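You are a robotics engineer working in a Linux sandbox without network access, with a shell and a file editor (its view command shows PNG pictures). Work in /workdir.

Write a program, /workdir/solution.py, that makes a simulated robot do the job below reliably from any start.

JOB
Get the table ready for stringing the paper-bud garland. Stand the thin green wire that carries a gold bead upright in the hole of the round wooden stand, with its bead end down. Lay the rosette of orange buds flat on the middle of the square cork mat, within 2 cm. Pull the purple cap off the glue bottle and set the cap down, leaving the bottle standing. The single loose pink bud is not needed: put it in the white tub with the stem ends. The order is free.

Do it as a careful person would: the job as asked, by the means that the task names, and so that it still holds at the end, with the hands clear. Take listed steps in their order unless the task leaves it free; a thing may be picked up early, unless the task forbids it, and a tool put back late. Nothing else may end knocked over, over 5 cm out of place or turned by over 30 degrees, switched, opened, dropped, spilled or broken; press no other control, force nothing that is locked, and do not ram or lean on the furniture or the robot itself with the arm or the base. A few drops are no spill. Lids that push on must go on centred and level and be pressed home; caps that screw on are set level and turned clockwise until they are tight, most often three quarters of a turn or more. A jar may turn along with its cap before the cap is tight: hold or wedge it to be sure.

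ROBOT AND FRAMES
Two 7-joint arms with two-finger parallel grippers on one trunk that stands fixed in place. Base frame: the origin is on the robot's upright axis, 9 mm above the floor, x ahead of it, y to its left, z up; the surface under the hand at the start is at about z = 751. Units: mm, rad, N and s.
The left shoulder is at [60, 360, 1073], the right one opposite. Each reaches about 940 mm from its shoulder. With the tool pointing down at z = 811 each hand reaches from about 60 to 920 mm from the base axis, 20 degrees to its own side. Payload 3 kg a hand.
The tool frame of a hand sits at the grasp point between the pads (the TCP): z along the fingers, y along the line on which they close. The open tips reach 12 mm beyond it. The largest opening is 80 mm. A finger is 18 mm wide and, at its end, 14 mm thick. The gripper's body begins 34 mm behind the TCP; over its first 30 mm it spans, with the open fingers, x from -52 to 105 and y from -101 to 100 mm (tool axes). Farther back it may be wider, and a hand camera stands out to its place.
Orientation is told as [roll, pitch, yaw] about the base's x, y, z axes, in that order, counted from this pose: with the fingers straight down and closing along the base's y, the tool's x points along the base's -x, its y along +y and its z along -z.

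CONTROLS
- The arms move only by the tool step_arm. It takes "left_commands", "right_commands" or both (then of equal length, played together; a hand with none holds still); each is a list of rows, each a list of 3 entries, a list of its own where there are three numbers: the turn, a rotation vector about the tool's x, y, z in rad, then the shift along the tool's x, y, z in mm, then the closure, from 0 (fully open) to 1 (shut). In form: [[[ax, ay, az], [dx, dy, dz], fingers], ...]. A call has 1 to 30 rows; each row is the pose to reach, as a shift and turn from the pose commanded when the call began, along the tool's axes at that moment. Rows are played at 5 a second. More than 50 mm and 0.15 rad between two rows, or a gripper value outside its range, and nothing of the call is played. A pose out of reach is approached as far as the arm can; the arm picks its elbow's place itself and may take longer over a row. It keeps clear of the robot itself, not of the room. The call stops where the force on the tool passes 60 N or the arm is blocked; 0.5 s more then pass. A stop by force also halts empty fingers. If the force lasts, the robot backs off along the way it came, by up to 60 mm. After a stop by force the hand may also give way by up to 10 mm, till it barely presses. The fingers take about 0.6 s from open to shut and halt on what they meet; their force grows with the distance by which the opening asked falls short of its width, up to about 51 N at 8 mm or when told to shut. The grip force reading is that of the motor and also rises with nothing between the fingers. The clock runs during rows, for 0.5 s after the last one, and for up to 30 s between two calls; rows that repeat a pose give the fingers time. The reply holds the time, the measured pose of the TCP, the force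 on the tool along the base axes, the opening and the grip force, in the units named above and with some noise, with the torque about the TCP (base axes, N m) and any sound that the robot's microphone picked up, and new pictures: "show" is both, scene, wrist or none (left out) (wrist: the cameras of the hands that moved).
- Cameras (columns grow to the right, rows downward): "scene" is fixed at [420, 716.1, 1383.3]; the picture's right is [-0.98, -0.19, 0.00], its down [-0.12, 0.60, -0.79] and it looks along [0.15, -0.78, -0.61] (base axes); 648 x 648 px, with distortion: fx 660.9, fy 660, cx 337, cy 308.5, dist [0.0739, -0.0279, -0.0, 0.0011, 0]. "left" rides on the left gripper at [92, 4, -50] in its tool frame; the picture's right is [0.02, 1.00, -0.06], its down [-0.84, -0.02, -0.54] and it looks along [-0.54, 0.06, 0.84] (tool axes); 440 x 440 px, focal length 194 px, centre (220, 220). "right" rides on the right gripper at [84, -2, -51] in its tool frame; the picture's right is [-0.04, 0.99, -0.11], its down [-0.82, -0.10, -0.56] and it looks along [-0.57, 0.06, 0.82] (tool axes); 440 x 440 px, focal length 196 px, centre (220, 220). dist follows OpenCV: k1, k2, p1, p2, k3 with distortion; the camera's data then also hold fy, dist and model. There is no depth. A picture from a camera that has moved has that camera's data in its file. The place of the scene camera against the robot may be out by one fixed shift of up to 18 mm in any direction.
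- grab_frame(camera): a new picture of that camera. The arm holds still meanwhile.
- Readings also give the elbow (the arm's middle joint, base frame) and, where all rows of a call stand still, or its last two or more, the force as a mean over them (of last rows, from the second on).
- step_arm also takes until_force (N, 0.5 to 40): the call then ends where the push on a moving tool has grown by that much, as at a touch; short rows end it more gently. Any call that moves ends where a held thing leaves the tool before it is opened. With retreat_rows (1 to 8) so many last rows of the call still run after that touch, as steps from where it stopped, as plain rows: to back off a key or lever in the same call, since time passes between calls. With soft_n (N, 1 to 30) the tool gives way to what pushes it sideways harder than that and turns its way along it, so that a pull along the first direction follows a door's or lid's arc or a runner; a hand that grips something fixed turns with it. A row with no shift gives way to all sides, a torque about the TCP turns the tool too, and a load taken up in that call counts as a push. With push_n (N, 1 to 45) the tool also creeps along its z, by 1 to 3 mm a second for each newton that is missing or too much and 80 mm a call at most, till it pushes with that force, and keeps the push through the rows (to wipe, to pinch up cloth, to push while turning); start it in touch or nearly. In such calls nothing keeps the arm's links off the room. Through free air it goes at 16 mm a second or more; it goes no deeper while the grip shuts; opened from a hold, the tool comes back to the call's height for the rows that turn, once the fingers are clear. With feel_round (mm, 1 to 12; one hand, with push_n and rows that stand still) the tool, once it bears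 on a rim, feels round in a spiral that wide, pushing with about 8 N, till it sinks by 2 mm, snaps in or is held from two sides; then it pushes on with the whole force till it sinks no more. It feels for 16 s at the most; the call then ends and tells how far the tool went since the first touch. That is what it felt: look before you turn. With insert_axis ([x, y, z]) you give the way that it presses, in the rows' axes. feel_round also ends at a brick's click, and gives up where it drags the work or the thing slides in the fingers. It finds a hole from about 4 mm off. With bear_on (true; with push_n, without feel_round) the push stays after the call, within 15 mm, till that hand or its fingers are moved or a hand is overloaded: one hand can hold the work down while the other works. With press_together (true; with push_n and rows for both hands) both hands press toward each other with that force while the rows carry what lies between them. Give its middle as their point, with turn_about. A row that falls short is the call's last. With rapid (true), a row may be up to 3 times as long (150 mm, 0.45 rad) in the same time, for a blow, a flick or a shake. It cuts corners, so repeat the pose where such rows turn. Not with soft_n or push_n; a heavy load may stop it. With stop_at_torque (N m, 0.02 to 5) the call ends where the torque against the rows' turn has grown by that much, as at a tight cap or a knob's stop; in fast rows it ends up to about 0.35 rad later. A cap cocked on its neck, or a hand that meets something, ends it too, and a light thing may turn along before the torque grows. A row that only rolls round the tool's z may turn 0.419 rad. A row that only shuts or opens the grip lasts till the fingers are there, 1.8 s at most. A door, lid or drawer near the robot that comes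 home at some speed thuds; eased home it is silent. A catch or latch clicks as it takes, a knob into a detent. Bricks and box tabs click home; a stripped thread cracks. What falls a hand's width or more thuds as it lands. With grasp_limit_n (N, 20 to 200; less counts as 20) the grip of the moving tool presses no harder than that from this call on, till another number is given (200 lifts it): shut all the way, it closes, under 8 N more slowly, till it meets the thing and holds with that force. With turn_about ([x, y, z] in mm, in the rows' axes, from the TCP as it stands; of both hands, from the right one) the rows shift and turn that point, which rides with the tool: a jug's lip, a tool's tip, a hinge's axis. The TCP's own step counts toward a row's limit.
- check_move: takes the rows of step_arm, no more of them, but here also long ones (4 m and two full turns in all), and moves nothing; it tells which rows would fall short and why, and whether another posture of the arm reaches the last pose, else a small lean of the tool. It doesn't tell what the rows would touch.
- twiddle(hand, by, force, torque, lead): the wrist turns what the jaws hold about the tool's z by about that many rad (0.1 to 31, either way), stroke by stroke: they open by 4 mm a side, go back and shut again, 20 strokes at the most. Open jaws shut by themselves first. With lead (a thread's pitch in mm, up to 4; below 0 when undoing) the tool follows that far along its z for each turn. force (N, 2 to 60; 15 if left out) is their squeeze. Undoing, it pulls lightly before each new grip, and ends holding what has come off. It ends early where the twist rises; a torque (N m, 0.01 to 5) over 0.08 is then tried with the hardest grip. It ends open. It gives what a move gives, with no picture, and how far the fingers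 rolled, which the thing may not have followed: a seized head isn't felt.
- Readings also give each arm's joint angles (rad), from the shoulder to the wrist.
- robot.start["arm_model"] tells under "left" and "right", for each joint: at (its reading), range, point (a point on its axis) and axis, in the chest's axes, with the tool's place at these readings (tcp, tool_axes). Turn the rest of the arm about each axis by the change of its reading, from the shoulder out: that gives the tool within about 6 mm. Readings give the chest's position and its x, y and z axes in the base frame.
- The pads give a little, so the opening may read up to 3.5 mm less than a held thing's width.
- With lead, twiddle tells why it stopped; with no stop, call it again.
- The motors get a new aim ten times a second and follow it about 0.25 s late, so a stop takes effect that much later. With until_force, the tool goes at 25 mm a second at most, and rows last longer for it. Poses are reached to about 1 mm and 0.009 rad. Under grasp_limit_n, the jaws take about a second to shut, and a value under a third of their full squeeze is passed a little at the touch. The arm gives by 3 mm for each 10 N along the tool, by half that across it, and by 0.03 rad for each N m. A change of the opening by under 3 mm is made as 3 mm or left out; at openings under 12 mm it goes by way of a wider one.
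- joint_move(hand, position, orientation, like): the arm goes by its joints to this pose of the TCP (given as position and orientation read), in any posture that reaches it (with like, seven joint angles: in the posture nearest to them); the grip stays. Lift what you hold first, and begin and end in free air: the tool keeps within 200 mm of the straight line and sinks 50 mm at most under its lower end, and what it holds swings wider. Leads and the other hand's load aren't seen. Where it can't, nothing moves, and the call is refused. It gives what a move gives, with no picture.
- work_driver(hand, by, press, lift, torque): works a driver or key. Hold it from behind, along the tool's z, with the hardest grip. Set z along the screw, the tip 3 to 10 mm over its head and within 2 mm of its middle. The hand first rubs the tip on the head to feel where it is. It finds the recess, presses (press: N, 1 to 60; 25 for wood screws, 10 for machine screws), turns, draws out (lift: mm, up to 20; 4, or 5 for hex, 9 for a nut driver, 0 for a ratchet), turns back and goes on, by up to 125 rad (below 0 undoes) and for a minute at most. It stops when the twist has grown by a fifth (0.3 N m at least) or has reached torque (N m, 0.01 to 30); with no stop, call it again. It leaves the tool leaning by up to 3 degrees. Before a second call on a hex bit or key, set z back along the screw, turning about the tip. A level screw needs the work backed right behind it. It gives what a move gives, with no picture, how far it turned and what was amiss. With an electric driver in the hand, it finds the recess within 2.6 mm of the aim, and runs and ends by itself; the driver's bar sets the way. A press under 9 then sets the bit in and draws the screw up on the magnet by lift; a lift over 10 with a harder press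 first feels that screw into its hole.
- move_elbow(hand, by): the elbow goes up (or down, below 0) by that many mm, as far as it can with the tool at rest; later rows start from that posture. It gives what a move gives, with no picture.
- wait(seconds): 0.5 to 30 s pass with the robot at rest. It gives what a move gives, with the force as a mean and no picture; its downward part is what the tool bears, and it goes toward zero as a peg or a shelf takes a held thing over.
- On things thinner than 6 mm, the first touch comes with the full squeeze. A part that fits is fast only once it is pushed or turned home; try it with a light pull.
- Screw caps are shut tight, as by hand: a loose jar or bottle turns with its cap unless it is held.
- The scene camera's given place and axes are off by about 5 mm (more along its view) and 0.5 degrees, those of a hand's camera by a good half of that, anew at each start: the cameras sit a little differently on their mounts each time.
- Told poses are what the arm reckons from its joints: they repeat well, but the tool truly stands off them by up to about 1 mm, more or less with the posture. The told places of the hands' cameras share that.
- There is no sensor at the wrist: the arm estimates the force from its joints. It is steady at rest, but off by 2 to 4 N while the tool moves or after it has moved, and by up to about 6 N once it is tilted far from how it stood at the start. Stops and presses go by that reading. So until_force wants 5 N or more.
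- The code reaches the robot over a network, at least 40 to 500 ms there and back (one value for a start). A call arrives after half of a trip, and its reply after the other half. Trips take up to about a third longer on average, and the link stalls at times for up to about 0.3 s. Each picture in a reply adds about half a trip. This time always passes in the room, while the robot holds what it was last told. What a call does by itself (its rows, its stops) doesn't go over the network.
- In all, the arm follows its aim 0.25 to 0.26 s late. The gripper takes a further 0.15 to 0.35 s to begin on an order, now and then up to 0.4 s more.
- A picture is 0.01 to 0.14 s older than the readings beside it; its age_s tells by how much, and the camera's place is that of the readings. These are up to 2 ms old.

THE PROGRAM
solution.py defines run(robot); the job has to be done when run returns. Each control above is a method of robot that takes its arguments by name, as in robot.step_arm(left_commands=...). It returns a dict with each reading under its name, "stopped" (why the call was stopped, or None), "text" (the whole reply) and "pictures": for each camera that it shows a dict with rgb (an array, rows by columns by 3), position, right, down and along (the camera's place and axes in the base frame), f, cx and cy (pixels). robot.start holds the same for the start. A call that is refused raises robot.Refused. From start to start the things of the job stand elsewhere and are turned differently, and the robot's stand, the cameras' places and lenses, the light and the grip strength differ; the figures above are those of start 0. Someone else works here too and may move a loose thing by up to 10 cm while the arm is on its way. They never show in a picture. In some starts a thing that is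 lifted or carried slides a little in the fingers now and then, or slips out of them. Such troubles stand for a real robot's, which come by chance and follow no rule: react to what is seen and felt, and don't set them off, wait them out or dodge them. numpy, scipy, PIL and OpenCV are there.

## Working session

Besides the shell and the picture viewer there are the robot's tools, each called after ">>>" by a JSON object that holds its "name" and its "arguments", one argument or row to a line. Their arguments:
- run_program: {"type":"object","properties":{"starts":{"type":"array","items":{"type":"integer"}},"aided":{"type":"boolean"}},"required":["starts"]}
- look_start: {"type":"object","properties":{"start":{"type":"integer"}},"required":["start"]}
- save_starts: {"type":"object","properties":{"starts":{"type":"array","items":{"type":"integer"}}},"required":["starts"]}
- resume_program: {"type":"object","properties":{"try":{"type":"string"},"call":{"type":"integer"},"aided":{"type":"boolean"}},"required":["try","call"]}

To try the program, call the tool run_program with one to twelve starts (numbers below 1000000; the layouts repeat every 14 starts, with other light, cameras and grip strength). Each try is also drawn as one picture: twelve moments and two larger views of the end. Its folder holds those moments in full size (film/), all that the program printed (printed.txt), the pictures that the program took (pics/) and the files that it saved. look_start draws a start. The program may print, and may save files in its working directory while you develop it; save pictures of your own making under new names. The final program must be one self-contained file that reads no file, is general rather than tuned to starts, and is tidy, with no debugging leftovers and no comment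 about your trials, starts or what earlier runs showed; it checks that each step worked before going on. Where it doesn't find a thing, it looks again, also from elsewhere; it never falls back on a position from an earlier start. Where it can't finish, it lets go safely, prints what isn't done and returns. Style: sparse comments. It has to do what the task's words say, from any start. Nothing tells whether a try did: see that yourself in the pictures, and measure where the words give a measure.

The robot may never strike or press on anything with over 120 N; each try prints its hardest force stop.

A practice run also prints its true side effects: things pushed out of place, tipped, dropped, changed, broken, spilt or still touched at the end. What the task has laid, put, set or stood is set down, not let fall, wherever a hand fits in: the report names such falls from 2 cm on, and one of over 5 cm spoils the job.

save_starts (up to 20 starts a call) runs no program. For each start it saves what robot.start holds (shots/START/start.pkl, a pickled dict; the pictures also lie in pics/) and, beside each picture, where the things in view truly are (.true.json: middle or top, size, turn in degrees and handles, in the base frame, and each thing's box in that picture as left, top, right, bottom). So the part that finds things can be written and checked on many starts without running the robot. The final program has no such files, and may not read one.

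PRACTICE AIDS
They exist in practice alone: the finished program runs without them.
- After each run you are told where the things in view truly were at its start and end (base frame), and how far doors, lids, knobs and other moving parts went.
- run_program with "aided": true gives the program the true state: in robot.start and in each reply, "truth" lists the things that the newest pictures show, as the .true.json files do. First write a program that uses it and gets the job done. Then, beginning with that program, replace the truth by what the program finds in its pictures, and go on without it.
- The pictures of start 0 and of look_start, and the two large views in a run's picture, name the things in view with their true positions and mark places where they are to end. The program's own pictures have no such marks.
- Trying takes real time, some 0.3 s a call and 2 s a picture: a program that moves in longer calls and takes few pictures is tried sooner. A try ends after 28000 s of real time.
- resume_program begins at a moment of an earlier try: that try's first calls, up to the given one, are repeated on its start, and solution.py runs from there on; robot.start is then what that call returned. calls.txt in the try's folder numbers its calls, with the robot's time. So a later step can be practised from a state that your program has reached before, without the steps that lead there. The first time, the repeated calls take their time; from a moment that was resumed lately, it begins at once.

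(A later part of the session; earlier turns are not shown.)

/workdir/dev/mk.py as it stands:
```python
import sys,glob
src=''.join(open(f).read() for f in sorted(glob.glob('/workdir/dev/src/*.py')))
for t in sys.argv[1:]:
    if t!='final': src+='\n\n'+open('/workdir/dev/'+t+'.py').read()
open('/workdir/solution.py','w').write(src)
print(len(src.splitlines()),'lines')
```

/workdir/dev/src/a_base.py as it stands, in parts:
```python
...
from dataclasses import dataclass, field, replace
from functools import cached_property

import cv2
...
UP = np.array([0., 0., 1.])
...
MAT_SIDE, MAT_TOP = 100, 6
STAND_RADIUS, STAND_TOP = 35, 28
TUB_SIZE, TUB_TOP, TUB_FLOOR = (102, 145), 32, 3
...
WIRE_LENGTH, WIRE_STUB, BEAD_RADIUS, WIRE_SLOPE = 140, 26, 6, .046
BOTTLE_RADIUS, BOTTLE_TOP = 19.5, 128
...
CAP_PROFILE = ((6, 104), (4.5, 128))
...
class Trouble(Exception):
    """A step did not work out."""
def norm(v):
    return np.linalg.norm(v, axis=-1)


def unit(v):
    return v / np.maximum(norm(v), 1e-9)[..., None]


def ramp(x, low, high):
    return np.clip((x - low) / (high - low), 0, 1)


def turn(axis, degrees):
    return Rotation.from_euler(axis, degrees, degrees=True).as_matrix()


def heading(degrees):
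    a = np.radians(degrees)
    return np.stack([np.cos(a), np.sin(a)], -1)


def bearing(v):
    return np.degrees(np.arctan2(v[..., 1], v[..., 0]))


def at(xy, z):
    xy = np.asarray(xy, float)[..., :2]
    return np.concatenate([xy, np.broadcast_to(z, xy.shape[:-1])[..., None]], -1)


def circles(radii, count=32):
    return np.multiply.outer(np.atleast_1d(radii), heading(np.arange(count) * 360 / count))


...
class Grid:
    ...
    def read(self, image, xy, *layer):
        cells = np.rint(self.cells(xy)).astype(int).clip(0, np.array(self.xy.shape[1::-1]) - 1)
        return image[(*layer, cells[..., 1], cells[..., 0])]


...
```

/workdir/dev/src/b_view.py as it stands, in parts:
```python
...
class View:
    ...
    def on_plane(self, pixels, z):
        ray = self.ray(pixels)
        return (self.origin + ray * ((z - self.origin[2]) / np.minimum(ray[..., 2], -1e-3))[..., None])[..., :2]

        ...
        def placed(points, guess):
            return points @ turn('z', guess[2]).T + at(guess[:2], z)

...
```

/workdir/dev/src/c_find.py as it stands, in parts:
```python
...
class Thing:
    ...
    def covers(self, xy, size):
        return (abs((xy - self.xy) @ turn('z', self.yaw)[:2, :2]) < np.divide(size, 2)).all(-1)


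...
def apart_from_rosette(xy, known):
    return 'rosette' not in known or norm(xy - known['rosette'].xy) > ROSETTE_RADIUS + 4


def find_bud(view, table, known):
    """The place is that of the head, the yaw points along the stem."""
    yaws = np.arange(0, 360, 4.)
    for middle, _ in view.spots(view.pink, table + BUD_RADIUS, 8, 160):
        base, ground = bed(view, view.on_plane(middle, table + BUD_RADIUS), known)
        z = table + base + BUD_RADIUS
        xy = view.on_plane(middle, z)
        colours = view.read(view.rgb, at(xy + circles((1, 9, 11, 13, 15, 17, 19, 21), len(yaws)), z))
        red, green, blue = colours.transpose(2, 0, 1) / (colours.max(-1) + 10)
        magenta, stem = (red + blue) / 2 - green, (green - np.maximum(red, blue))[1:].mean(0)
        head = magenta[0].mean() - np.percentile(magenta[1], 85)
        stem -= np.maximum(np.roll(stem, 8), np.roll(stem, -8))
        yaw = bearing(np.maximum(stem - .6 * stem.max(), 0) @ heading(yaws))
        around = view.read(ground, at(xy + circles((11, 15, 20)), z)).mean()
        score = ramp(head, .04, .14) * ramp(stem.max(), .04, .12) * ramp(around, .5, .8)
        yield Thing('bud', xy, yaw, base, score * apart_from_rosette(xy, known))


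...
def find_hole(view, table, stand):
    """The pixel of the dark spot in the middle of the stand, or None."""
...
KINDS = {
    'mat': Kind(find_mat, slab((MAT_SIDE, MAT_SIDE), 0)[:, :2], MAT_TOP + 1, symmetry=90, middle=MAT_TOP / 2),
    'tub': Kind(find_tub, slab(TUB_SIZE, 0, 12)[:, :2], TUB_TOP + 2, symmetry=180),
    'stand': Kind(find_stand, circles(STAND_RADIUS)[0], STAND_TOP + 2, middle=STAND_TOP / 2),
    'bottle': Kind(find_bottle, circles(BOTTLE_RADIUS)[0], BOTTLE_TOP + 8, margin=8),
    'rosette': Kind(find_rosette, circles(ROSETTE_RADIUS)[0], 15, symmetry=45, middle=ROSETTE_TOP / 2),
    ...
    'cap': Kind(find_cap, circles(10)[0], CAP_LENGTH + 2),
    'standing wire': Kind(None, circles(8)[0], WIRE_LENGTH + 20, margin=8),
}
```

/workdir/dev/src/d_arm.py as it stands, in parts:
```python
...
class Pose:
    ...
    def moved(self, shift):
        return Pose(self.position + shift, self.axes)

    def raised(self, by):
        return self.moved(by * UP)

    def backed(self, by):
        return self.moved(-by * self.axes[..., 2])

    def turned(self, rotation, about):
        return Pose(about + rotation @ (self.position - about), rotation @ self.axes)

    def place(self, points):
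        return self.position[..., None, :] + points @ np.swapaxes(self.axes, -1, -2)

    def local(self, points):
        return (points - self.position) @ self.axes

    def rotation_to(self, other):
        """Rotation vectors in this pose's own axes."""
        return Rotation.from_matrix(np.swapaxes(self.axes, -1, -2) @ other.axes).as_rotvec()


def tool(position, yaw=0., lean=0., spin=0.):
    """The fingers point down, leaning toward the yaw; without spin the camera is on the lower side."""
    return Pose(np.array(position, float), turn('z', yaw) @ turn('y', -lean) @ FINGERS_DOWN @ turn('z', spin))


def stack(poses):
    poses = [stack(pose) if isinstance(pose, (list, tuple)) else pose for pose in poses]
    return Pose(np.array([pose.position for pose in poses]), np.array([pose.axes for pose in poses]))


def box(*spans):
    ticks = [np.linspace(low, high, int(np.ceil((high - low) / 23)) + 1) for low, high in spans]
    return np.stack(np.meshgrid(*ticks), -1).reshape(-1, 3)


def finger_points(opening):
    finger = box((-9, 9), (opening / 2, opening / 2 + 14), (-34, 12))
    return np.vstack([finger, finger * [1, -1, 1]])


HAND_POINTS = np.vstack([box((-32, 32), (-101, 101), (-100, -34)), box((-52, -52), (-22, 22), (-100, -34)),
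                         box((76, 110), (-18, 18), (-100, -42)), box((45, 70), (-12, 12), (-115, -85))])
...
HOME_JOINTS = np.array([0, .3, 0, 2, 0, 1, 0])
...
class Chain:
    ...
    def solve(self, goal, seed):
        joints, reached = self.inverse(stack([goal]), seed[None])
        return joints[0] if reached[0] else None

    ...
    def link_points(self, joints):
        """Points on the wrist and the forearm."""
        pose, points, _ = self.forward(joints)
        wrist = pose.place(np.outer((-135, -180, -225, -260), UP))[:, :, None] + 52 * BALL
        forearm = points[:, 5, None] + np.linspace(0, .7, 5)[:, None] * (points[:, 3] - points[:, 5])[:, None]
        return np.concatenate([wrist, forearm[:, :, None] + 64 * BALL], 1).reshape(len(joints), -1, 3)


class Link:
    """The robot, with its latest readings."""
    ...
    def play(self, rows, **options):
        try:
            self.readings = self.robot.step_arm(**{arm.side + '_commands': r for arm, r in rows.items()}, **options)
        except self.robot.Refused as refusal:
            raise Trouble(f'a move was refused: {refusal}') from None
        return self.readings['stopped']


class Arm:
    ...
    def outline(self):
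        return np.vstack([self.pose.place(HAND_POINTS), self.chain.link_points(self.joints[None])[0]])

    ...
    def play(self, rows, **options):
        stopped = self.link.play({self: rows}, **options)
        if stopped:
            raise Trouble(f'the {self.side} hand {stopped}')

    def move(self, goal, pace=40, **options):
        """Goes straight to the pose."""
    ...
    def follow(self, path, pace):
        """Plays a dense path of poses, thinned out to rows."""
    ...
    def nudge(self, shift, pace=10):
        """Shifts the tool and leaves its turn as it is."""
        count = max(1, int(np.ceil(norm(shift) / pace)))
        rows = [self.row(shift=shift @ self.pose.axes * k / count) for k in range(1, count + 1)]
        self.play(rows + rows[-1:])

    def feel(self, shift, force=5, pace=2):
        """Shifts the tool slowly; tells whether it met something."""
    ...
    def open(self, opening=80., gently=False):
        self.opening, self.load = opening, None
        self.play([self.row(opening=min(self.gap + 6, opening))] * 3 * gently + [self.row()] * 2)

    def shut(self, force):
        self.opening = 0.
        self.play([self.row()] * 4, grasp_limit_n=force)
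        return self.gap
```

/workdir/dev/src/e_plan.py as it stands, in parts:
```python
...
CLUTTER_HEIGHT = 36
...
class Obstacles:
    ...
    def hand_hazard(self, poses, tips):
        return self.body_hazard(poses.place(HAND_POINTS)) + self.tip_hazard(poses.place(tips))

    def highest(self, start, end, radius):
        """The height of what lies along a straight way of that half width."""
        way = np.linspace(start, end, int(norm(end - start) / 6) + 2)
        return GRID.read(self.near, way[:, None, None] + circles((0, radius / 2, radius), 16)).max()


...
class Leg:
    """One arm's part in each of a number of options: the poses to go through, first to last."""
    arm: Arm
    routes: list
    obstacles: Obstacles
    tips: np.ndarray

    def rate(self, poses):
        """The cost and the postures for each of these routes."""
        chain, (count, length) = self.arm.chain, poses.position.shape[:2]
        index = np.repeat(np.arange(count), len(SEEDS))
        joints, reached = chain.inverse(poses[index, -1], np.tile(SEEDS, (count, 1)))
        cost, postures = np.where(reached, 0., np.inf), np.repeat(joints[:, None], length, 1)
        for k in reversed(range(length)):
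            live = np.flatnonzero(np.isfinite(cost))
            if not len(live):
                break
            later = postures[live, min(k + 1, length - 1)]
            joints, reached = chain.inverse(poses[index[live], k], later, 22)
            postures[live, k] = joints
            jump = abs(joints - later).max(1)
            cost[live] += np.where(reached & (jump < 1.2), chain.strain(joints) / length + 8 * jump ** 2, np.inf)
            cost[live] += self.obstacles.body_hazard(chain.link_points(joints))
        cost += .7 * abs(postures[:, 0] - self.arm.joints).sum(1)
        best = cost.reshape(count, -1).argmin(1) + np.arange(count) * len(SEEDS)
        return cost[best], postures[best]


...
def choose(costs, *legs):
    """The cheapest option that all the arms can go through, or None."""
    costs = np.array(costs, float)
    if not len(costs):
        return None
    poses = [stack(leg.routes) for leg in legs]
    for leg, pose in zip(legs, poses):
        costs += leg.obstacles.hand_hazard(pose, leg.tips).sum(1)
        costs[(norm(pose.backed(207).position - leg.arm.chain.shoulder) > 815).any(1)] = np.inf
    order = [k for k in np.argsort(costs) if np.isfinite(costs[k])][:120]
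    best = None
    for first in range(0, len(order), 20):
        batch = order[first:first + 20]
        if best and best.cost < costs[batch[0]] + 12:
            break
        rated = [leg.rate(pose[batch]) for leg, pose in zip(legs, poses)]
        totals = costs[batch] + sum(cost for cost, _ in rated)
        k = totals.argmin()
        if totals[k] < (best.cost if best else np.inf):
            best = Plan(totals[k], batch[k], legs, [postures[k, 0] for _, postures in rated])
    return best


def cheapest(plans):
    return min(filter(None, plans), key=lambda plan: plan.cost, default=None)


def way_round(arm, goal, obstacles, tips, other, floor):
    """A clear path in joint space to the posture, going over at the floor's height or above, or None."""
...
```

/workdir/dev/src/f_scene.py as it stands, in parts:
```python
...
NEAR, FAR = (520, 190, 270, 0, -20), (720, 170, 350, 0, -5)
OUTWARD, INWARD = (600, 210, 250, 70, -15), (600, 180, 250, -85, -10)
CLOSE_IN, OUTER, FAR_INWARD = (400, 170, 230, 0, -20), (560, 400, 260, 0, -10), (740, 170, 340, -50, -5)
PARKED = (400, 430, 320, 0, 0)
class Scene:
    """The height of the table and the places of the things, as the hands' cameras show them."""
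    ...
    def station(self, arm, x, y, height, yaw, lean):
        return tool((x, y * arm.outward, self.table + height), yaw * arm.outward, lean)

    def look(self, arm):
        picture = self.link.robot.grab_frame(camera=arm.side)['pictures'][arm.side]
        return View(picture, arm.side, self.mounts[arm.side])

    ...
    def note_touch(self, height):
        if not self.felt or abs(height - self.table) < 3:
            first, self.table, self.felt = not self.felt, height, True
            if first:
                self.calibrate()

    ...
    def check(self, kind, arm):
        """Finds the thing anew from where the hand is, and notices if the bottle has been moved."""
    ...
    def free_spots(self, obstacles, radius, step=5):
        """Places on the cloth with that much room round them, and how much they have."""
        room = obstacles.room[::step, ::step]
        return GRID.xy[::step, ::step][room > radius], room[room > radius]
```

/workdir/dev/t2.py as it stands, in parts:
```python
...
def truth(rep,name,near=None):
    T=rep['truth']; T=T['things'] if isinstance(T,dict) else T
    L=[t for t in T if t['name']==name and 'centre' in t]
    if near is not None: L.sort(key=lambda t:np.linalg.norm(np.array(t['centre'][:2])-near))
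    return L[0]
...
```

View /workdir/view/a.png

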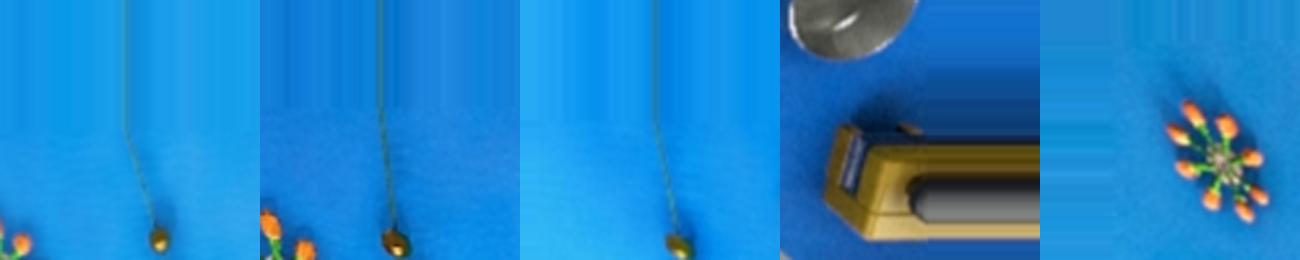

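```bash
cd /workdir && python - <<'EOF'
p='/workdir/dev/src/c_find.py'; s=open(p).read()
s=s.replace("ROSETTE_RADIUS + 4","ROSETTE_RADIUS + 6")
s=s.replace("ramp(around, .5, .8)\n        yield Thing('bud'","ramp(around, .5, .8)\n        score *= ramp(view.read(view.warm, at(xy + circles((.5, 2)), z)).mean(), .7, .3)\n        yield Thing('bud'")
open(p,'w').write(s)
EOF
cat > dev/src/g_job.py <<'EOF'


# ---------------------------------------------------------------- the job

HOVER, CARRY, FINGERTIP = 150, 62, 12
GENTLE_GRIP, FIRM_GRIP, FULL_GRIP = 20, 30, 200
WIRE_LEAN, WIRE_HOLD, HOLE_DEPTH = 35, 74, 21
FINGER_CORNER = np.array([-9., 0., FINGERTIP])
COLLAR_HOLD, BODY_HOLD, CAP_HOLD, PULL = 90, 62, 121.5, 32


@dataclass
class Grasp:
    """How a thing is taken: the opening before, the gap that shows it is held, and its extent in the hand."""
    opening: float
    gaps: tuple
    points: np.ndarray


GRASPS = {
    'bud': Grasp(30, (1.5, 12), box((-28, 28), (-5, 5), (5, 12))),
    'rosette': Grasp(76, (36, 58), box((-27, 27), (-27, 27), (4, 12))),
    'cap': Grasp(36, (5, 27), box((-14, 14), (-7, 7), (0, 19))),
    'wire': Grasp(24, (-1, 4), np.zeros((0, 3))),
    'bottle': Grasp(56, (16, 24), np.zeros((0, 3))),
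}


@dataclass
class Load:
    """What a hand holds, and where it can be set down if things go wrong."""
    kind: str
    points: np.ndarray
    refuge: Pose
    joints: np.ndarray


def tracked(pose, before, after):
    """The pose, shifted and turned as the thing's estimate was."""
    period = KINDS[before.kind].symmetry
    angle = (after.yaw - before.yaw + period / 2) % period - period / 2 if period else 0.
    return pose.turned(turn('z', angle), at(before.xy, 0.)).moved(at(after.xy - before.xy, after.base - before.base))


class Job:
    def __init__(self, robot):
        self.link = Link(robot)
        self.arms = [Arm(self.link, side) for side in ('left', 'right')]
        self.scene = Scene(self.link, self.arms)
        self.things = self.scene.things
        self.placed = set()
        self.bottle_home = None
        self.pulls = 0

    @property
    def table(self):
        return self.scene.table

    def other(self, arm):
        return self.arms[1 - self.arms.index(arm)]

    # Getting about

    def travel(self, arm, joints, floor=HOVER + 20, ignored=()):
        tips = finger_points(arm.gap)
        if arm.load:
            tips = np.vstack([tips, arm.load.points])
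        path = way_round(arm, joints, self.scene.obstacles(*ignored), tips, self.other(arm), floor)
        if path is None:
            raise Trouble(f'there is no clear way for the {arm.side} hand')
        arm.follow(path, 28 if arm.load else 42)

    def park(self, arm):
        goal = self.scene.station(arm, *PARKED)
        if norm(arm.pose.position - goal.position) > 40 or norm(arm.pose.rotation_to(goal)) > .2:
            arm.opening = 80.
            self.travel(arm, arm.chain.solve(goal, HOME_JOINTS), HOVER + 50)

    def survey(self, *stations):
        if self.scene.ground:
            for arm in self.arms:
                self.park(arm)
        self.scene.survey(stations or (NEAR, FAR))

    def need(self, *kinds):
        for stations in ((OUTWARD, FAR, INWARD, NEAR), (CLOSE_IN, OUTER, FAR_INWARD, FAR, NEAR)):
            if not self.scene.seen.issuperset(kinds):
                self.survey(*stations)
        for kind in kinds:
            if kind not in self.scene.seen:
                raise Trouble(f'the {kind} is not to be seen')

    def confirm(self, kind, arm):
        """Looks at the thing from where the hand is, and if need be from higher up."""
        thing = self.scene.check(kind, arm)
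        if not thing:
            pose = arm.pose
            arm.move(pose.raised(max(self.table + HOVER + 40 - pose.position[2], 40)))
            thing = self.scene.check(kind, arm)
        if not thing:
            self.scene.seen.discard(kind)
            raise Trouble(f'the {kind} is not where it was')
        return thing

    def approach(self, kind, make_plan, looks, floor=HOVER + 20):
        """Goes through the first poses of a plan, looking at the thing; plans anew if it has been moved.

        Returns the plan and its route, corrected by what was seen last.
        """
        for _ in range(4):
            plan = make_plan()
            if not plan:
                raise Trouble(f'the {kind} is out of reach')
            arm, before, bottle = plan.arm, self.things[kind], self.things.get('bottle')
            if not self.other(arm).load:
                self.park(self.other(arm))
            if not arm.load:
                arm.opening = plan.legs[0].opening
            self.travel(arm, plan.starts[0], floor)
            route = plan.route
            for k in range(looks):
                arm.move(route[k])
                after = self.confirm(kind, arm)
                route = [tracked(pose, before, after) for pose in plan.route]
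                if (norm(after.xy - before.xy) > 12 or norm(route[0].rotation_to(plan.route[0])) > .25
                        or kind != 'bottle' and self.things.get('bottle') is not bottle):
                    if k:
                        arm.move(plan.route[0])
                    break
            else:
                if norm(arm.pose.position - route[looks - 1].position) > 16:
                    arm.move(route[looks - 1])
                return plan, route
        raise Trouble(f'the {kind} does not stay put')

    def touch_down(self, arm, pose, above, below):
        """Goes down to the pose by feel. Returns how far over it the hand met something, or None."""
        arm.move(pose.raised(above), 15)
        height = None
        while arm.feel(UP * (pose.position[2] - below - arm.pose.position[2])):
            earlier, height = height, arm.pose.position[2] - pose.position[2]
            if height < 2.5 or earlier is not None and earlier - height < 1.5:
                return height
        return None

    def withdraw(self, arm):
        arm.move(arm.pose.backed(45), 20)
        if arm.pose.position[2] < self.table + HOVER - 10:
            arm.move(arm.pose.raised(self.table + HOVER - arm.pose.position[2]))

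    def set_down(self, arm, pose, play=(-6, 14)):
        """Lowers the load until it bears, lets go and withdraws."""
        kind = arm.load.kind
        height = self.touch_down(arm, pose, 20, 8)
        if height is None or not play[0] < height < play[1]:
            raise Trouble(f'the {kind} did not come down where it should')
        arm.open(min(arm.gap + 18, 80), gently=True)
        self.withdraw(arm)

    # Taking small things from the table

    def wire_grasp(self, wire, yaw):
        pose = tool(at(wire.xy - WIRE_HOLD * heading(wire.yaw), self.table), yaw, WIRE_LEAN, 180)
        return pose.moved(-pose.axes @ FINGER_CORNER)

    def grasp_plan(self, kind, arm, *ignored):
        thing = self.things[kind]
        if kind == 'wire':
            costs, poses = [0], [self.wire_grasp(thing, thing.yaw)]
        else:
            turns = np.arange(0, 360, 45) if kind == 'rosette' else np.add.outer((0, 180), (0, -25, 25)).ravel()
            costs = [8 * (angle % 45 > 0) for angle in turns]
            poses = [tool(at(thing.xy, self.table + thing.base + FINGERTIP), thing.yaw + angle) for angle in turns]
        routes = [[pose.raised(HOVER - FINGERTIP), pose.raised(CARRY - FINGERTIP), pose] for pose in poses]
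        within = ['tub'] * (thing.base == TUB_FLOOR) + ['mat'] * (thing.base == MAT_TOP)
        return choose(costs, Leg(arm, routes, self.scene.obstacles(kind, *within, *ignored), GRASPS[kind].opening))

    def pick(self, kind, arm):
        """Takes the thing and leaves it lying in the shut fingers."""
        _, route = self.approach(kind, lambda: self.grasp_plan(kind, arm), 2)
        slack = 3 if self.scene.felt else 9
        height = self.touch_down(arm, route[-1], slack + 6, slack + 2)
        if height is None or height > slack + 3:
            raise Trouble(f'the fingers did not get down beside the {kind}')
        arm.nudge(.7 * UP)
        low, high = GRASPS[kind].gaps
        if not low < arm.shut(FULL_GRIP if kind == 'wire' else GENTLE_GRIP) < high:
            raise Trouble(f'the fingers did not shut on the {kind}')
        if not self.things[kind].base:
            self.scene.note_touch(self.table + height)
        arm.load = Load(kind, GRASPS[kind].points, arm.pose, arm.joints)
        self.placed.discard(kind)
        return self.things.pop(kind)

    def lift(self, arm):
        arm.move(arm.pose.raised(self.table + CARRY - arm.pose.position[2]), 12)

    def pick_arm(self, kind, onward_plan):
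        """The arm that can best take the thing and bring it on; the bottle is moved if it is in the way."""
        def best(*ignored):
            pairs = [(self.grasp_plan(kind, arm, *ignored), onward_plan(arm, kind, *ignored)) for arm in self.arms]
            return min(((a.cost + b.cost, a, b) for a, b in pairs if a and b), key=lambda p: p[0], default=None)

        found = best()
        if not found and 'bottle' in self.things and (unhindered := best('bottle')):
            self.move_bottle_aside(unhindered[1:])
            found = best()
        if not found:
            raise Trouble(f'no hand can bring the {kind} to its place')
        return found[1].arm

    # The bud and the rosette

    def laying_plan(self, arm, target, *ignored):
        height = self.table + FINGERTIP + {'tub': TUB_FLOOR, 'mat': MAT_TOP}[target]
        thing = self.things[target]
        poses = [tool(at(thing.xy, height), thing.yaw + yaw) for yaw in range(0, 360, 30)]
        routes = [[pose.raised(self.table + CARRY - height), pose] for pose in poses]
        return choose([0] * len(routes), Leg(arm, routes, self.scene.obstacles(target, *ignored), 50))

    def transfer(self, kind, target):
        self.need(kind, target)
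        arm = self.pick_arm(kind, lambda arm, *ignored: self.laying_plan(arm, target, *ignored))
        thing = self.pick(kind, arm)
        self.lift(arm)
        _, route = self.approach(target, lambda: self.laying_plan(arm, target), 1, CARRY)
        self.set_down(arm, route[-1])
        self.things[kind] = replace(thing, xy=self.things[target].xy)
        self.scene.check(target, arm)
        self.confirm(kind, arm)
        self.placed.add(kind)

    def bud_is_away(self):
        return 'bud' in self.placed and self.things['tub'].covers(self.things['bud'].xy, np.subtract(TUB_SIZE, 10))

    def rosette_is_laid(self):
        return 'rosette' in self.placed and norm(self.things['rosette'].xy - self.things['mat'].xy) < 11

    # Moving the bottle

    def bottle_spots(self, obstacles):
        """Free places for the bottle, with a cost for getting it there."""
        start = self.things['bottle'].xy
        spots, room = self.scene.free_spots(obstacles, BOTTLE_RADIUS + 22)
        near = norm(spots - start) < 480
        spots, room = spots[near], room[near]
        hurdles = np.array([obstacles.highest(start, spot, BOTTLE_RADIUS) for spot in spots])
        costs = norm(spots - start) / 12 + hurdles / 2 + 12 * ramp(room, 75, 40)
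        return spots[hurdles <= CLUTTER_HEIGHT], costs[hurdles <= CLUTTER_HEIGHT]

    def carrying_plan(self, goal):
        start, obstacles = self.things['bottle'].xy, self.scene.obstacles('bottle')
        lift, costs, routes = obstacles.highest(start, goal, BOTTLE_RADIUS) + 12, [], []
        for yaw, lean in product(range(-180, 180, 30), (0, 20)):
            pose = tool(at(start, 0.), yaw, lean)
            pose = pose.raised(self.table + COLLAR_HOLD - pose.place(finger_points(0))[:, 2].min())
            there = pose.moved(at(goal - start, 0.))
            routes.append([pose.raised(95), pose.raised(50), pose, pose.raised(lift), there.raised(lift), there])
            costs.append(lean / 4)
        return cheapest(choose(costs, Leg(arm, routes, obstacles, GRASPS['bottle'].opening)) for arm in self.arms)

    def carry_bottle(self, goal):
        """Takes the bottle by its collar and carries it upright and unturned, just clear of what lies between."""
        plan, route = self.approach('bottle', lambda: self.carrying_plan(goal), 2, HOVER + 50)
        arm, pose, bottle = plan.arm, route[2], self.things['bottle']
        if self.bottle_home is None:
            self.bottle_home = bottle.xy
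        arm.move(pose, 8, until_force=8)
        low, high = GRASPS['bottle'].gaps
        if arm.shut(FIRM_GRIP) > high:
            arm.open(GRASPS['bottle'].opening, gently=True)
            pose = pose.raised(3.5)
            arm.move(pose)
            arm.shut(FIRM_GRIP)
        if not low < arm.gap < high:
            raise Trouble('the fingers did not shut on the collar of the bottle')
        arm.load = Load('bottle', GRASPS['bottle'].points, pose, arm.joints)
        lift, there = route[3].position[2] - route[2].position[2], pose.moved(at(goal - bottle.xy, 0.))
        arm.move(pose.raised(lift), 6)
        arm.move(there.raised(lift), 16)
        height = self.touch_down(arm, there, min(lift, 20), 6)
        if height is None or height > 14:
            raise Trouble('the bottle did not come down where it should')
        arm.open(GRASPS['bottle'].opening, gently=True)
        self.things['bottle'] = replace(bottle, xy=goal)
        arm.move(there.raised(95), 20)
        self.confirm('bottle', arm)

    def move_bottle_aside(self, plans):
        self.need('bottle')
        points = np.vstack([stack(plan.route).place(HAND_POINTS).reshape(-1, 3) for plan in plans]
                           + [plan.arm.chain.link_points(plan.starts[0][None])[0] for plan in plans])
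        points = points[points[:, 2] < self.table + BOTTLE_TOP + 60]
        spots, costs = self.bottle_spots(self.scene.obstacles('bottle'))
        distances = cKDTree(points[:, :2]).query(spots)[0]
        costs = np.where(distances > 70, costs + 20 * ramp(distances, 130, 70), np.inf)
        for k in np.argsort(costs)[:6]:
            if np.isfinite(costs[k]) and self.carrying_plan(spots[k]):
                return self.carry_bottle(spots[k])
        raise Trouble('there is no room to move the bottle aside')

    def bottle_is_home(self):
        return self.bottle_home is None or norm(self.things['bottle'].xy - self.bottle_home) < 20

    def return_bottle(self):
        self.need('bottle')
        spots, _ = self.scene.free_spots(self.scene.obstacles('bottle'), BOTTLE_RADIUS + 4, 1)
        if not len(spots) or norm(spots - self.bottle_home).min() > 42:
            raise Trouble('the place of the bottle is taken')
        self.bottle_home = spots[norm(spots - self.bottle_home).argmin()]
        self.carry_bottle(self.bottle_home)

    # The cap

    def uncapping_plan(self, spots, costs):
        """One hand holds the bottle from its own side, the other pulls the cap up from across."""
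        obstacles, plans = self.scene.obstacles('bottle'), []
        for holder in self.arms:
            options = list(product(range(len(spots)), (-85, -70, -100, -55, -115, -40)))
            holds, pulls = [], []
            for k, yaw in options:
                hold = tool(at(spots[k], self.table + BODY_HOLD), yaw * holder.outward, 85, 180).backed(2)
                pull = tool(at(spots[k], self.table + CAP_HOLD), yaw * holder.outward + 180, 25)
                holds.append([hold.backed(60).raised(110), hold.backed(60), hold])
                pulls.append([pull.backed(40).raised(30), pull, pull.raised(PULL)])
            plans.append(choose([costs[k] + abs(yaw + 85) / 10 for k, yaw in options], Leg(holder, holds, obstacles, 80),
                                Leg(self.other(holder), pulls, obstacles, GRASPS['cap'].opening)))
        return cheapest(plans)

    def cap_rest_plan(self, arm, depth, lean):
        """Where to set down a cap whose lowest part is that far under the TCP."""
        obstacles, bottle = self.scene.obstacles(), self.things['bottle'].xy
        spots, room = self.scene.free_spots(obstacles, 36)
        home = bottle if self.bottle_home is None else self.bottle_home
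        off_way = cKDTree(np.linspace(bottle, home, 30)).query(spots)[0]
        costs = norm(spots - arm.pose.position[:2]) / 15 + 20 * ramp(room, 80, 36) + 60 * ramp(off_way, 90, 45)
        costs += 100 * ramp(cKDTree(self.other(arm).outline()[:, :2]).query(spots)[0], 190, 110)
        options = list(product(np.argsort(costs)[:16], range(-180, 180, 45)))
        poses = [tool(at(spots[k], self.table + depth), yaw, lean) for k, yaw in options]
        routes = [[pose.raised(42), pose] for pose in poses]
        return choose([costs[k] for k, _ in options], Leg(arm, routes, obstacles, 30))

    def rest_cap(self, arm, plan):
        self.travel(arm, plan.starts[0], CARRY)
        self.set_down(arm, plan.route[-1], (-8, 20))
        self.things['cap'] = Thing('cap', plan.route[-1].position[:2])
        self.confirm('cap', arm)
        self.placed.add('cap')

    def cap_is_on(self, arm):
        view = self.scene.look(arm)
        axis = at(self.things['bottle'].xy, self.table) + np.outer(np.arange(112, 122), UP)
        return view.read(view.purple, axis[:, None] + at(circles(1.5, 4)[0], 0.)).mean() > .5

    def uncap(self):
        if 'cap' in self.scene.seen:
            arm = self.pick_arm('cap', lambda arm, *ignored: self.grasp_plan('cap', arm, *ignored))
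            self.pick('cap', arm)
            self.lift(arm)
            return self.rest_cap(arm, self.cap_rest_plan(arm, FINGERTIP, 0))
        self.need('bottle')

        def in_place():
            return self.uncapping_plan([self.things['bottle'].xy], [0])

        plan = in_place()
        if not plan:
            spots, costs = self.bottle_spots(self.scene.obstacles('bottle'))
            costs += norm(spots - (540, -40)) / 10
            order = np.argsort(costs)[:150]
            plan = self.uncapping_plan(spots[order], costs[order])
            if not plan:
                raise Trouble('there is no room to hold the bottle')
            self.carry_bottle(plan.legs[1].routes[plan.option][1].position[:2])
        plan, route = self.approach('bottle', in_place, 2, HOVER + 50)
        holder, puller = plan.arm, self.other(plan.arm)
        if self.bottle_home is None:
            self.bottle_home = self.things['bottle'].xy
        force = FULL_GRIP if self.pulls else FIRM_GRIP
        holder.move(route[-1], 10, until_force=10)
        if not 30 < holder.shut(force) < 44:
            raise Trouble('the fingers did not shut on the bottle')
        across = holder.pose.axes[:2, 1]
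        centre = self.things['bottle'].xy
        self.things['bottle'] = replace(self.things['bottle'],
                                        xy=centre + across * (across @ (holder.pose.position[:2] - centre)))
        self.pull_cap(holder, puller, plan, force)
        holder.feel(-8 * UP)
        holder.open(gently=True)
        self.withdraw(holder)

    def pull_cap(self, holder, puller, plan, force):
        hover, grip, _ = plan.legs[1].routes[plan.option]
        shift = at(self.things['bottle'].xy - grip.position[:2], 0.)
        puller.opening = GRASPS['cap'].opening
        self.travel(puller, plan.starts[1], HOVER + 50)
        puller.move(hover.moved(shift))
        puller.move(grip.moved(shift), 8, until_force=10)
        if not 5 < puller.shut(force) < 15:
            raise Trouble('the fingers did not shut on the cap')
        depth = CAP_HOLD - CAP_PROFILE[0][1]
        rest = self.cap_rest_plan(puller, depth, 25)
        if not rest:
            raise Trouble('there is no room to set the cap down')
        self.pulls += 1
        self.scene.sought.append('cap')
        puller.nudge(PULL * UP, 2)
        if puller.gap < 5 or self.cap_is_on(holder):
            raise Trouble('the cap did not come off')
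        puller.load = Load('cap', GRASPS['cap'].points, rest.route[-1], rest.starts[0])
        self.rest_cap(puller, rest)

    # The wire

    def held_wire(self, pose, bead):
        """The wire's tip and its direction in the tool's axes, when it lies in the fingers with the bead there."""
        direction = unit(turn('y', np.degrees(-WIRE_SLOPE)) @ [np.cos(np.radians(WIRE_LEAN)), 0,
                                                               np.sin(np.radians(WIRE_LEAN))])
        return pose.local(bead) + WIRE_STUB * direction, direction

    def threading_plan(self, arm, tip, direction, *ignored):
        stand, lean = self.things['stand'], np.degrees(np.arccos(direction[2]))
        radial, costs, routes = bearing(stand.xy - arm.chain.shoulder[:2]), [], []
        for swing, side in product(range(-120, 121, 15), (-1, 1)):
            pose = tool(at(stand.xy, self.table + STAND_TOP), radial + swing, lean)
            pose = pose.moved(-pose.axes @ tip)
            aside = at(70 * heading(radial + swing + 90 * side) - 35 * heading(radial + swing), 35.)
            routes.append([pose.moved(aside), pose.raised(12), pose, pose.raised(-HOLE_DEPTH)])
            costs.append(abs(swing) / 20)
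        return choose(costs, Leg(arm, routes, self.scene.obstacles(*ignored), 20))

    def stand_wire(self):
        self.need('wire', 'stand')
        wire = self.things['wire']
        nominal = self.held_wire(self.wire_grasp(wire, wire.yaw), at(wire.xy, self.table + BEAD_RADIUS))
        arm = self.pick_arm('wire', lambda arm, *ignored: self.threading_plan(arm, *nominal, *ignored))
        wire = self.things['wire'] = self.pick('wire', arm)
        wire = self.scene.check('wire', arm) or wire
        del self.things['wire']
        tip, direction = self.held_wire(arm.pose, at(wire.xy, self.table + BEAD_RADIUS))
        arm.load.points = tip - np.outer(np.arange(0, WIRE_LENGTH + 1, 10), direction)
        self.lift(arm)
        _, route = self.approach('stand', lambda: self.threading_plan(arm, tip, direction), 1, CARRY)
        self.thread(arm, route[2], tip)
        arm.open(GRASPS['wire'].opening, gently=True)
        self.things['standing wire'] = Thing('standing wire', self.things['stand'].xy)
        self.scene.seen.discard('wire')
        self.withdraw(arm)
        self.placed.add('wire')

    def thread(self, arm, pose, tip):
        top = self.table + STAND_TOP
        arm.move(pose.raised(12), 20)
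        for attempt in range(8):
            for _ in range(3):
                view = self.scene.look(arm)
                pixel = find_hole(view, self.table, self.things['stand'])
                if pixel is None:
                    raise Trouble('the hole is not to be seen')
                hole = view.on_plane(pixel, top)
                miss = hole - arm.pose.place(tip[None])[0, :2]
                print('miss', miss, hole, self.things['stand'].xy)
                if norm(miss) < .7:
                    break
                arm.nudge(at(miss, 0.))
            arm.feel(-UP * (12 + HOLE_DEPTH + 4))
            level = arm.pose.place(tip[None])[0, 2]
            print('depth', top - level)
            self.scene.look(arm)
            if top - level > 14:
                return
            top = level
            arm.nudge(12 * UP)
        raise Trouble('the wire does not find the hole')

    # The whole

    def recover(self):
        """Sets down what is held, brings the hands clear and looks over the table again."""
        for arm in sorted(self.arms, key=lambda arm: -arm.pose.position[2]):
            if arm.load:
                load = arm.load
                self.travel(arm, arm.chain.solve(load.refuge.raised(45), load.joints), CARRY)
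                self.set_down(arm, load.refuge, (-10, 30))
            elif arm.pose.position[2] < self.table + HOVER + 60:
                arm.open(min(arm.gap + 25, 80), gently=True)
                self.withdraw(arm)
        self.survey()

    def do(self):
        steps = (('put the pink bud in the tub', self.bud_is_away, lambda: self.transfer('bud', 'tub')),
                 ('lay the rosette on the mat', self.rosette_is_laid, lambda: self.transfer('rosette', 'mat')),
                 ('take the cap off the bottle', lambda: 'cap' in self.placed, self.uncap),
                 ('stand the wire in its hole', lambda: 'wire' in self.placed, self.stand_wire),
                 ('put the bottle back', self.bottle_is_home, self.return_bottle))
        self.survey(NEAR, OUTWARD, FAR, INWARD)
        for name, done, step in steps:
            for _ in range(3):
                if done():
                    break
                try:
                    step()
                except Trouble as trouble:
                    print(f'Could not {name}: {trouble}.')
                    self.recover()
        self.survey()
        undone = [name for name, done, _ in steps if not done()]
        print('Not done: ' + '; '.join(undone) + '.' if undone else 'The table is ready.')


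def run(robot):
    Job(robot).do()
EOF
python - <<'EOF'
p='/workdir/dev/src/e_plan.py'; s=open(p).read()
s=s.replace("    obstacles: Obstacles\n    tips: np.ndarray\n","    obstacles: Obstacles\n    opening: float\n")
s=s.replace("hand_hazard(pose, leg.tips)","hand_hazard(pose, finger_points(leg.opening))")
open(p,'w').write(s)
p='/workdir/dev/src/a_base.py'; s=open(p).read()
s=s.replace("from functools import cached_property\n","from itertools import product\n")
open(p,'w').write(s)
EOF
cat > dev/x_debug.py <<'EOF'
import time as _time, pickle as _pickle, traceback as _tb
np.set_printoptions(precision=1, suppress=True, linewidth=200)
_LOG=open('trace.txt','w',buffering=1); _N=[0]; _T0=_time.time(); _JOB=[]; _PICS={}
def _log(*a): print('[%3d %5.0f]'%(_N[0],_time.time()-_T0),*a,file=_LOG)
_print=print
def print(*a,**k):
    if 'file' in k: return _print(*a,**k)
    _log('PRINT',*a)
    if str(a[0])[:1].isupper(): _print('[%d]'%_N[0],str(a[0])[:230],*a[1:])
_NAMES={'cork mat':'mat','white tub':'tub','wire stand':'stand','glue bottle':'bottle','dyed paper bud':'bud','garland wire':'wire','glue cap':'cap'}
class _Robot:
    def __init__(s,r): s.r=r; s.start=r.start; s.Refused=r.Refused; s.truth={}
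    def note(s,rep):
        T=rep.get('truth') or []; T=T['things'] if isinstance(T,dict) else T
        for t in T:
            if t['name'] in _NAMES and 'centre' in t and 'size' in t:
                k=_NAMES[t['name']]; v=(t['centre'],t['yaw'],t['tilt'])
                if s.truth.get(k)!=v: _log('   truth',k,*v); s.truth[k]=v
    def __getattr__(s,name):
        def call(**k):
            _N[0]+=1; rep=getattr(s.r,name)(**k)
            if name=='step_arm':
                for h in('left','right'):
                    if h+'_commands' in k:
                        heard=[l for l in rep['text'].splitlines() if 'heard' in l]
                        _log(h[0],len(k[h+'_commands']),{a:b for a,b in k.items() if 'commands' not in a} or '',np.array(rep[h+'_position']),'gap',rep[h+'_finger_gap'],'F',np.array(rep[h+'_contact_force']),'q',np.array(rep[h+'_joint angles']),(rep['stopped'] or '')[:140],*heard)
            else:
                _log(name,k)
                if _JOB: 
                    j=_JOB[0]; _PICS[_N[0]]=dict(mounts=dict(j.scene.mounts),table=j.table,things={a:replace(b,view=None).__dict__ for a,b in j.things.items()},readings={a:b for a,b in j.link.readings.items() if a not in('pictures','truth','text')},truth=dict(s.truth))
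            s.note(rep)
            if name!='step_arm' and _N[0] in _PICS: _PICS[_N[0]]['truth']=dict(s.truth)
            return rep
        return call
def _trace(cls,names,show=lambda r:''):
    for n in names:
        def wrap(f,n=n):
            def g(self,*a,**k):
                t=_time.time(); _a=[x.side if isinstance(x,Arm) else x for x in a if isinstance(x,(str,Arm))]
                if show is None: _log('>>',n,*_a)
                r=f(self,*a,**k)
                if show: _log('  <',n,*_a,show(r),'(%.1fs)'%(_time.time()-t))
                return r
            return g
        setattr(cls,n,wrap(getattr(cls,n)))
_trace(Job,['transfer','uncap','stand_wire','return_bottle','carry_bottle','recover','survey','pull_cap','move_bottle_aside'],None)
_trace(Job,[n for n in dir(Job) if n.endswith('_plan')],lambda p:p and (p.arm.side,round(float(p.cost),1),p.option,p.starts[0].round(1).tolist()))
_trace(Job,['touch_down'],lambda r:r)
_trace(Scene,['locate'],lambda t:t and (t.xy.round(1).tolist(),round(float(t.yaw),1),t.base,round(float(t.score),2)))
def run(robot):
    r=_Robot(robot); r.note(robot.start); j=Job(r); _JOB.append(j)
    try: j.do()
    finally:
        _log('table',j.table,j.scene.mounts); _pickle.dump(_PICS,open('state.pkl','wb'))
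EOF
python dev/mk.py x_debug; python -c "import sys; sys.path.insert(0,'dev'); import load"
```

```text
1493 lines
```

```bash
cd /workdir && ls && ls dev dev/src && cat dev/mk.py && wc -l dev/src/*.py
```

```text
dev
pics
runs
shots
solution.py
start0
view
dev:
crop.py
data.py
ev1.py
ev2.py
kin.py
layouts.pkl
lib0.py
lib1.py
load.py
mk.py
mont.py
src
t1.py
t2.py
t3.py
tab.py
tab2.py
x_debug.py
x_survey.py

dev/src:
a_base.py
b_view.py
c_find.py
d_arm.py
e_plan.py
f_scene.py
g_job.py
import sys,glob
src=''.join(open(f).read() for f in sorted(glob.glob('/workdir/dev/src/*.py')))
for t in sys.argv[1:]:
    if t!='final': src+='\n\n'+open('/workdir/dev/'+t+'.py').read()
open('/workdir/solution.py','w').write(src)
print(len(src.splitlines()),'lines')
  119 dev/src/a_base.py
  117 dev/src/b_view.py
  185 dev/src/c_find.py
  225 dev/src/d_arm.py
  165 dev/src/e_plan.py
  114 dev/src/f_scene.py
  512 dev/src/g_job.py
 1437 total
```

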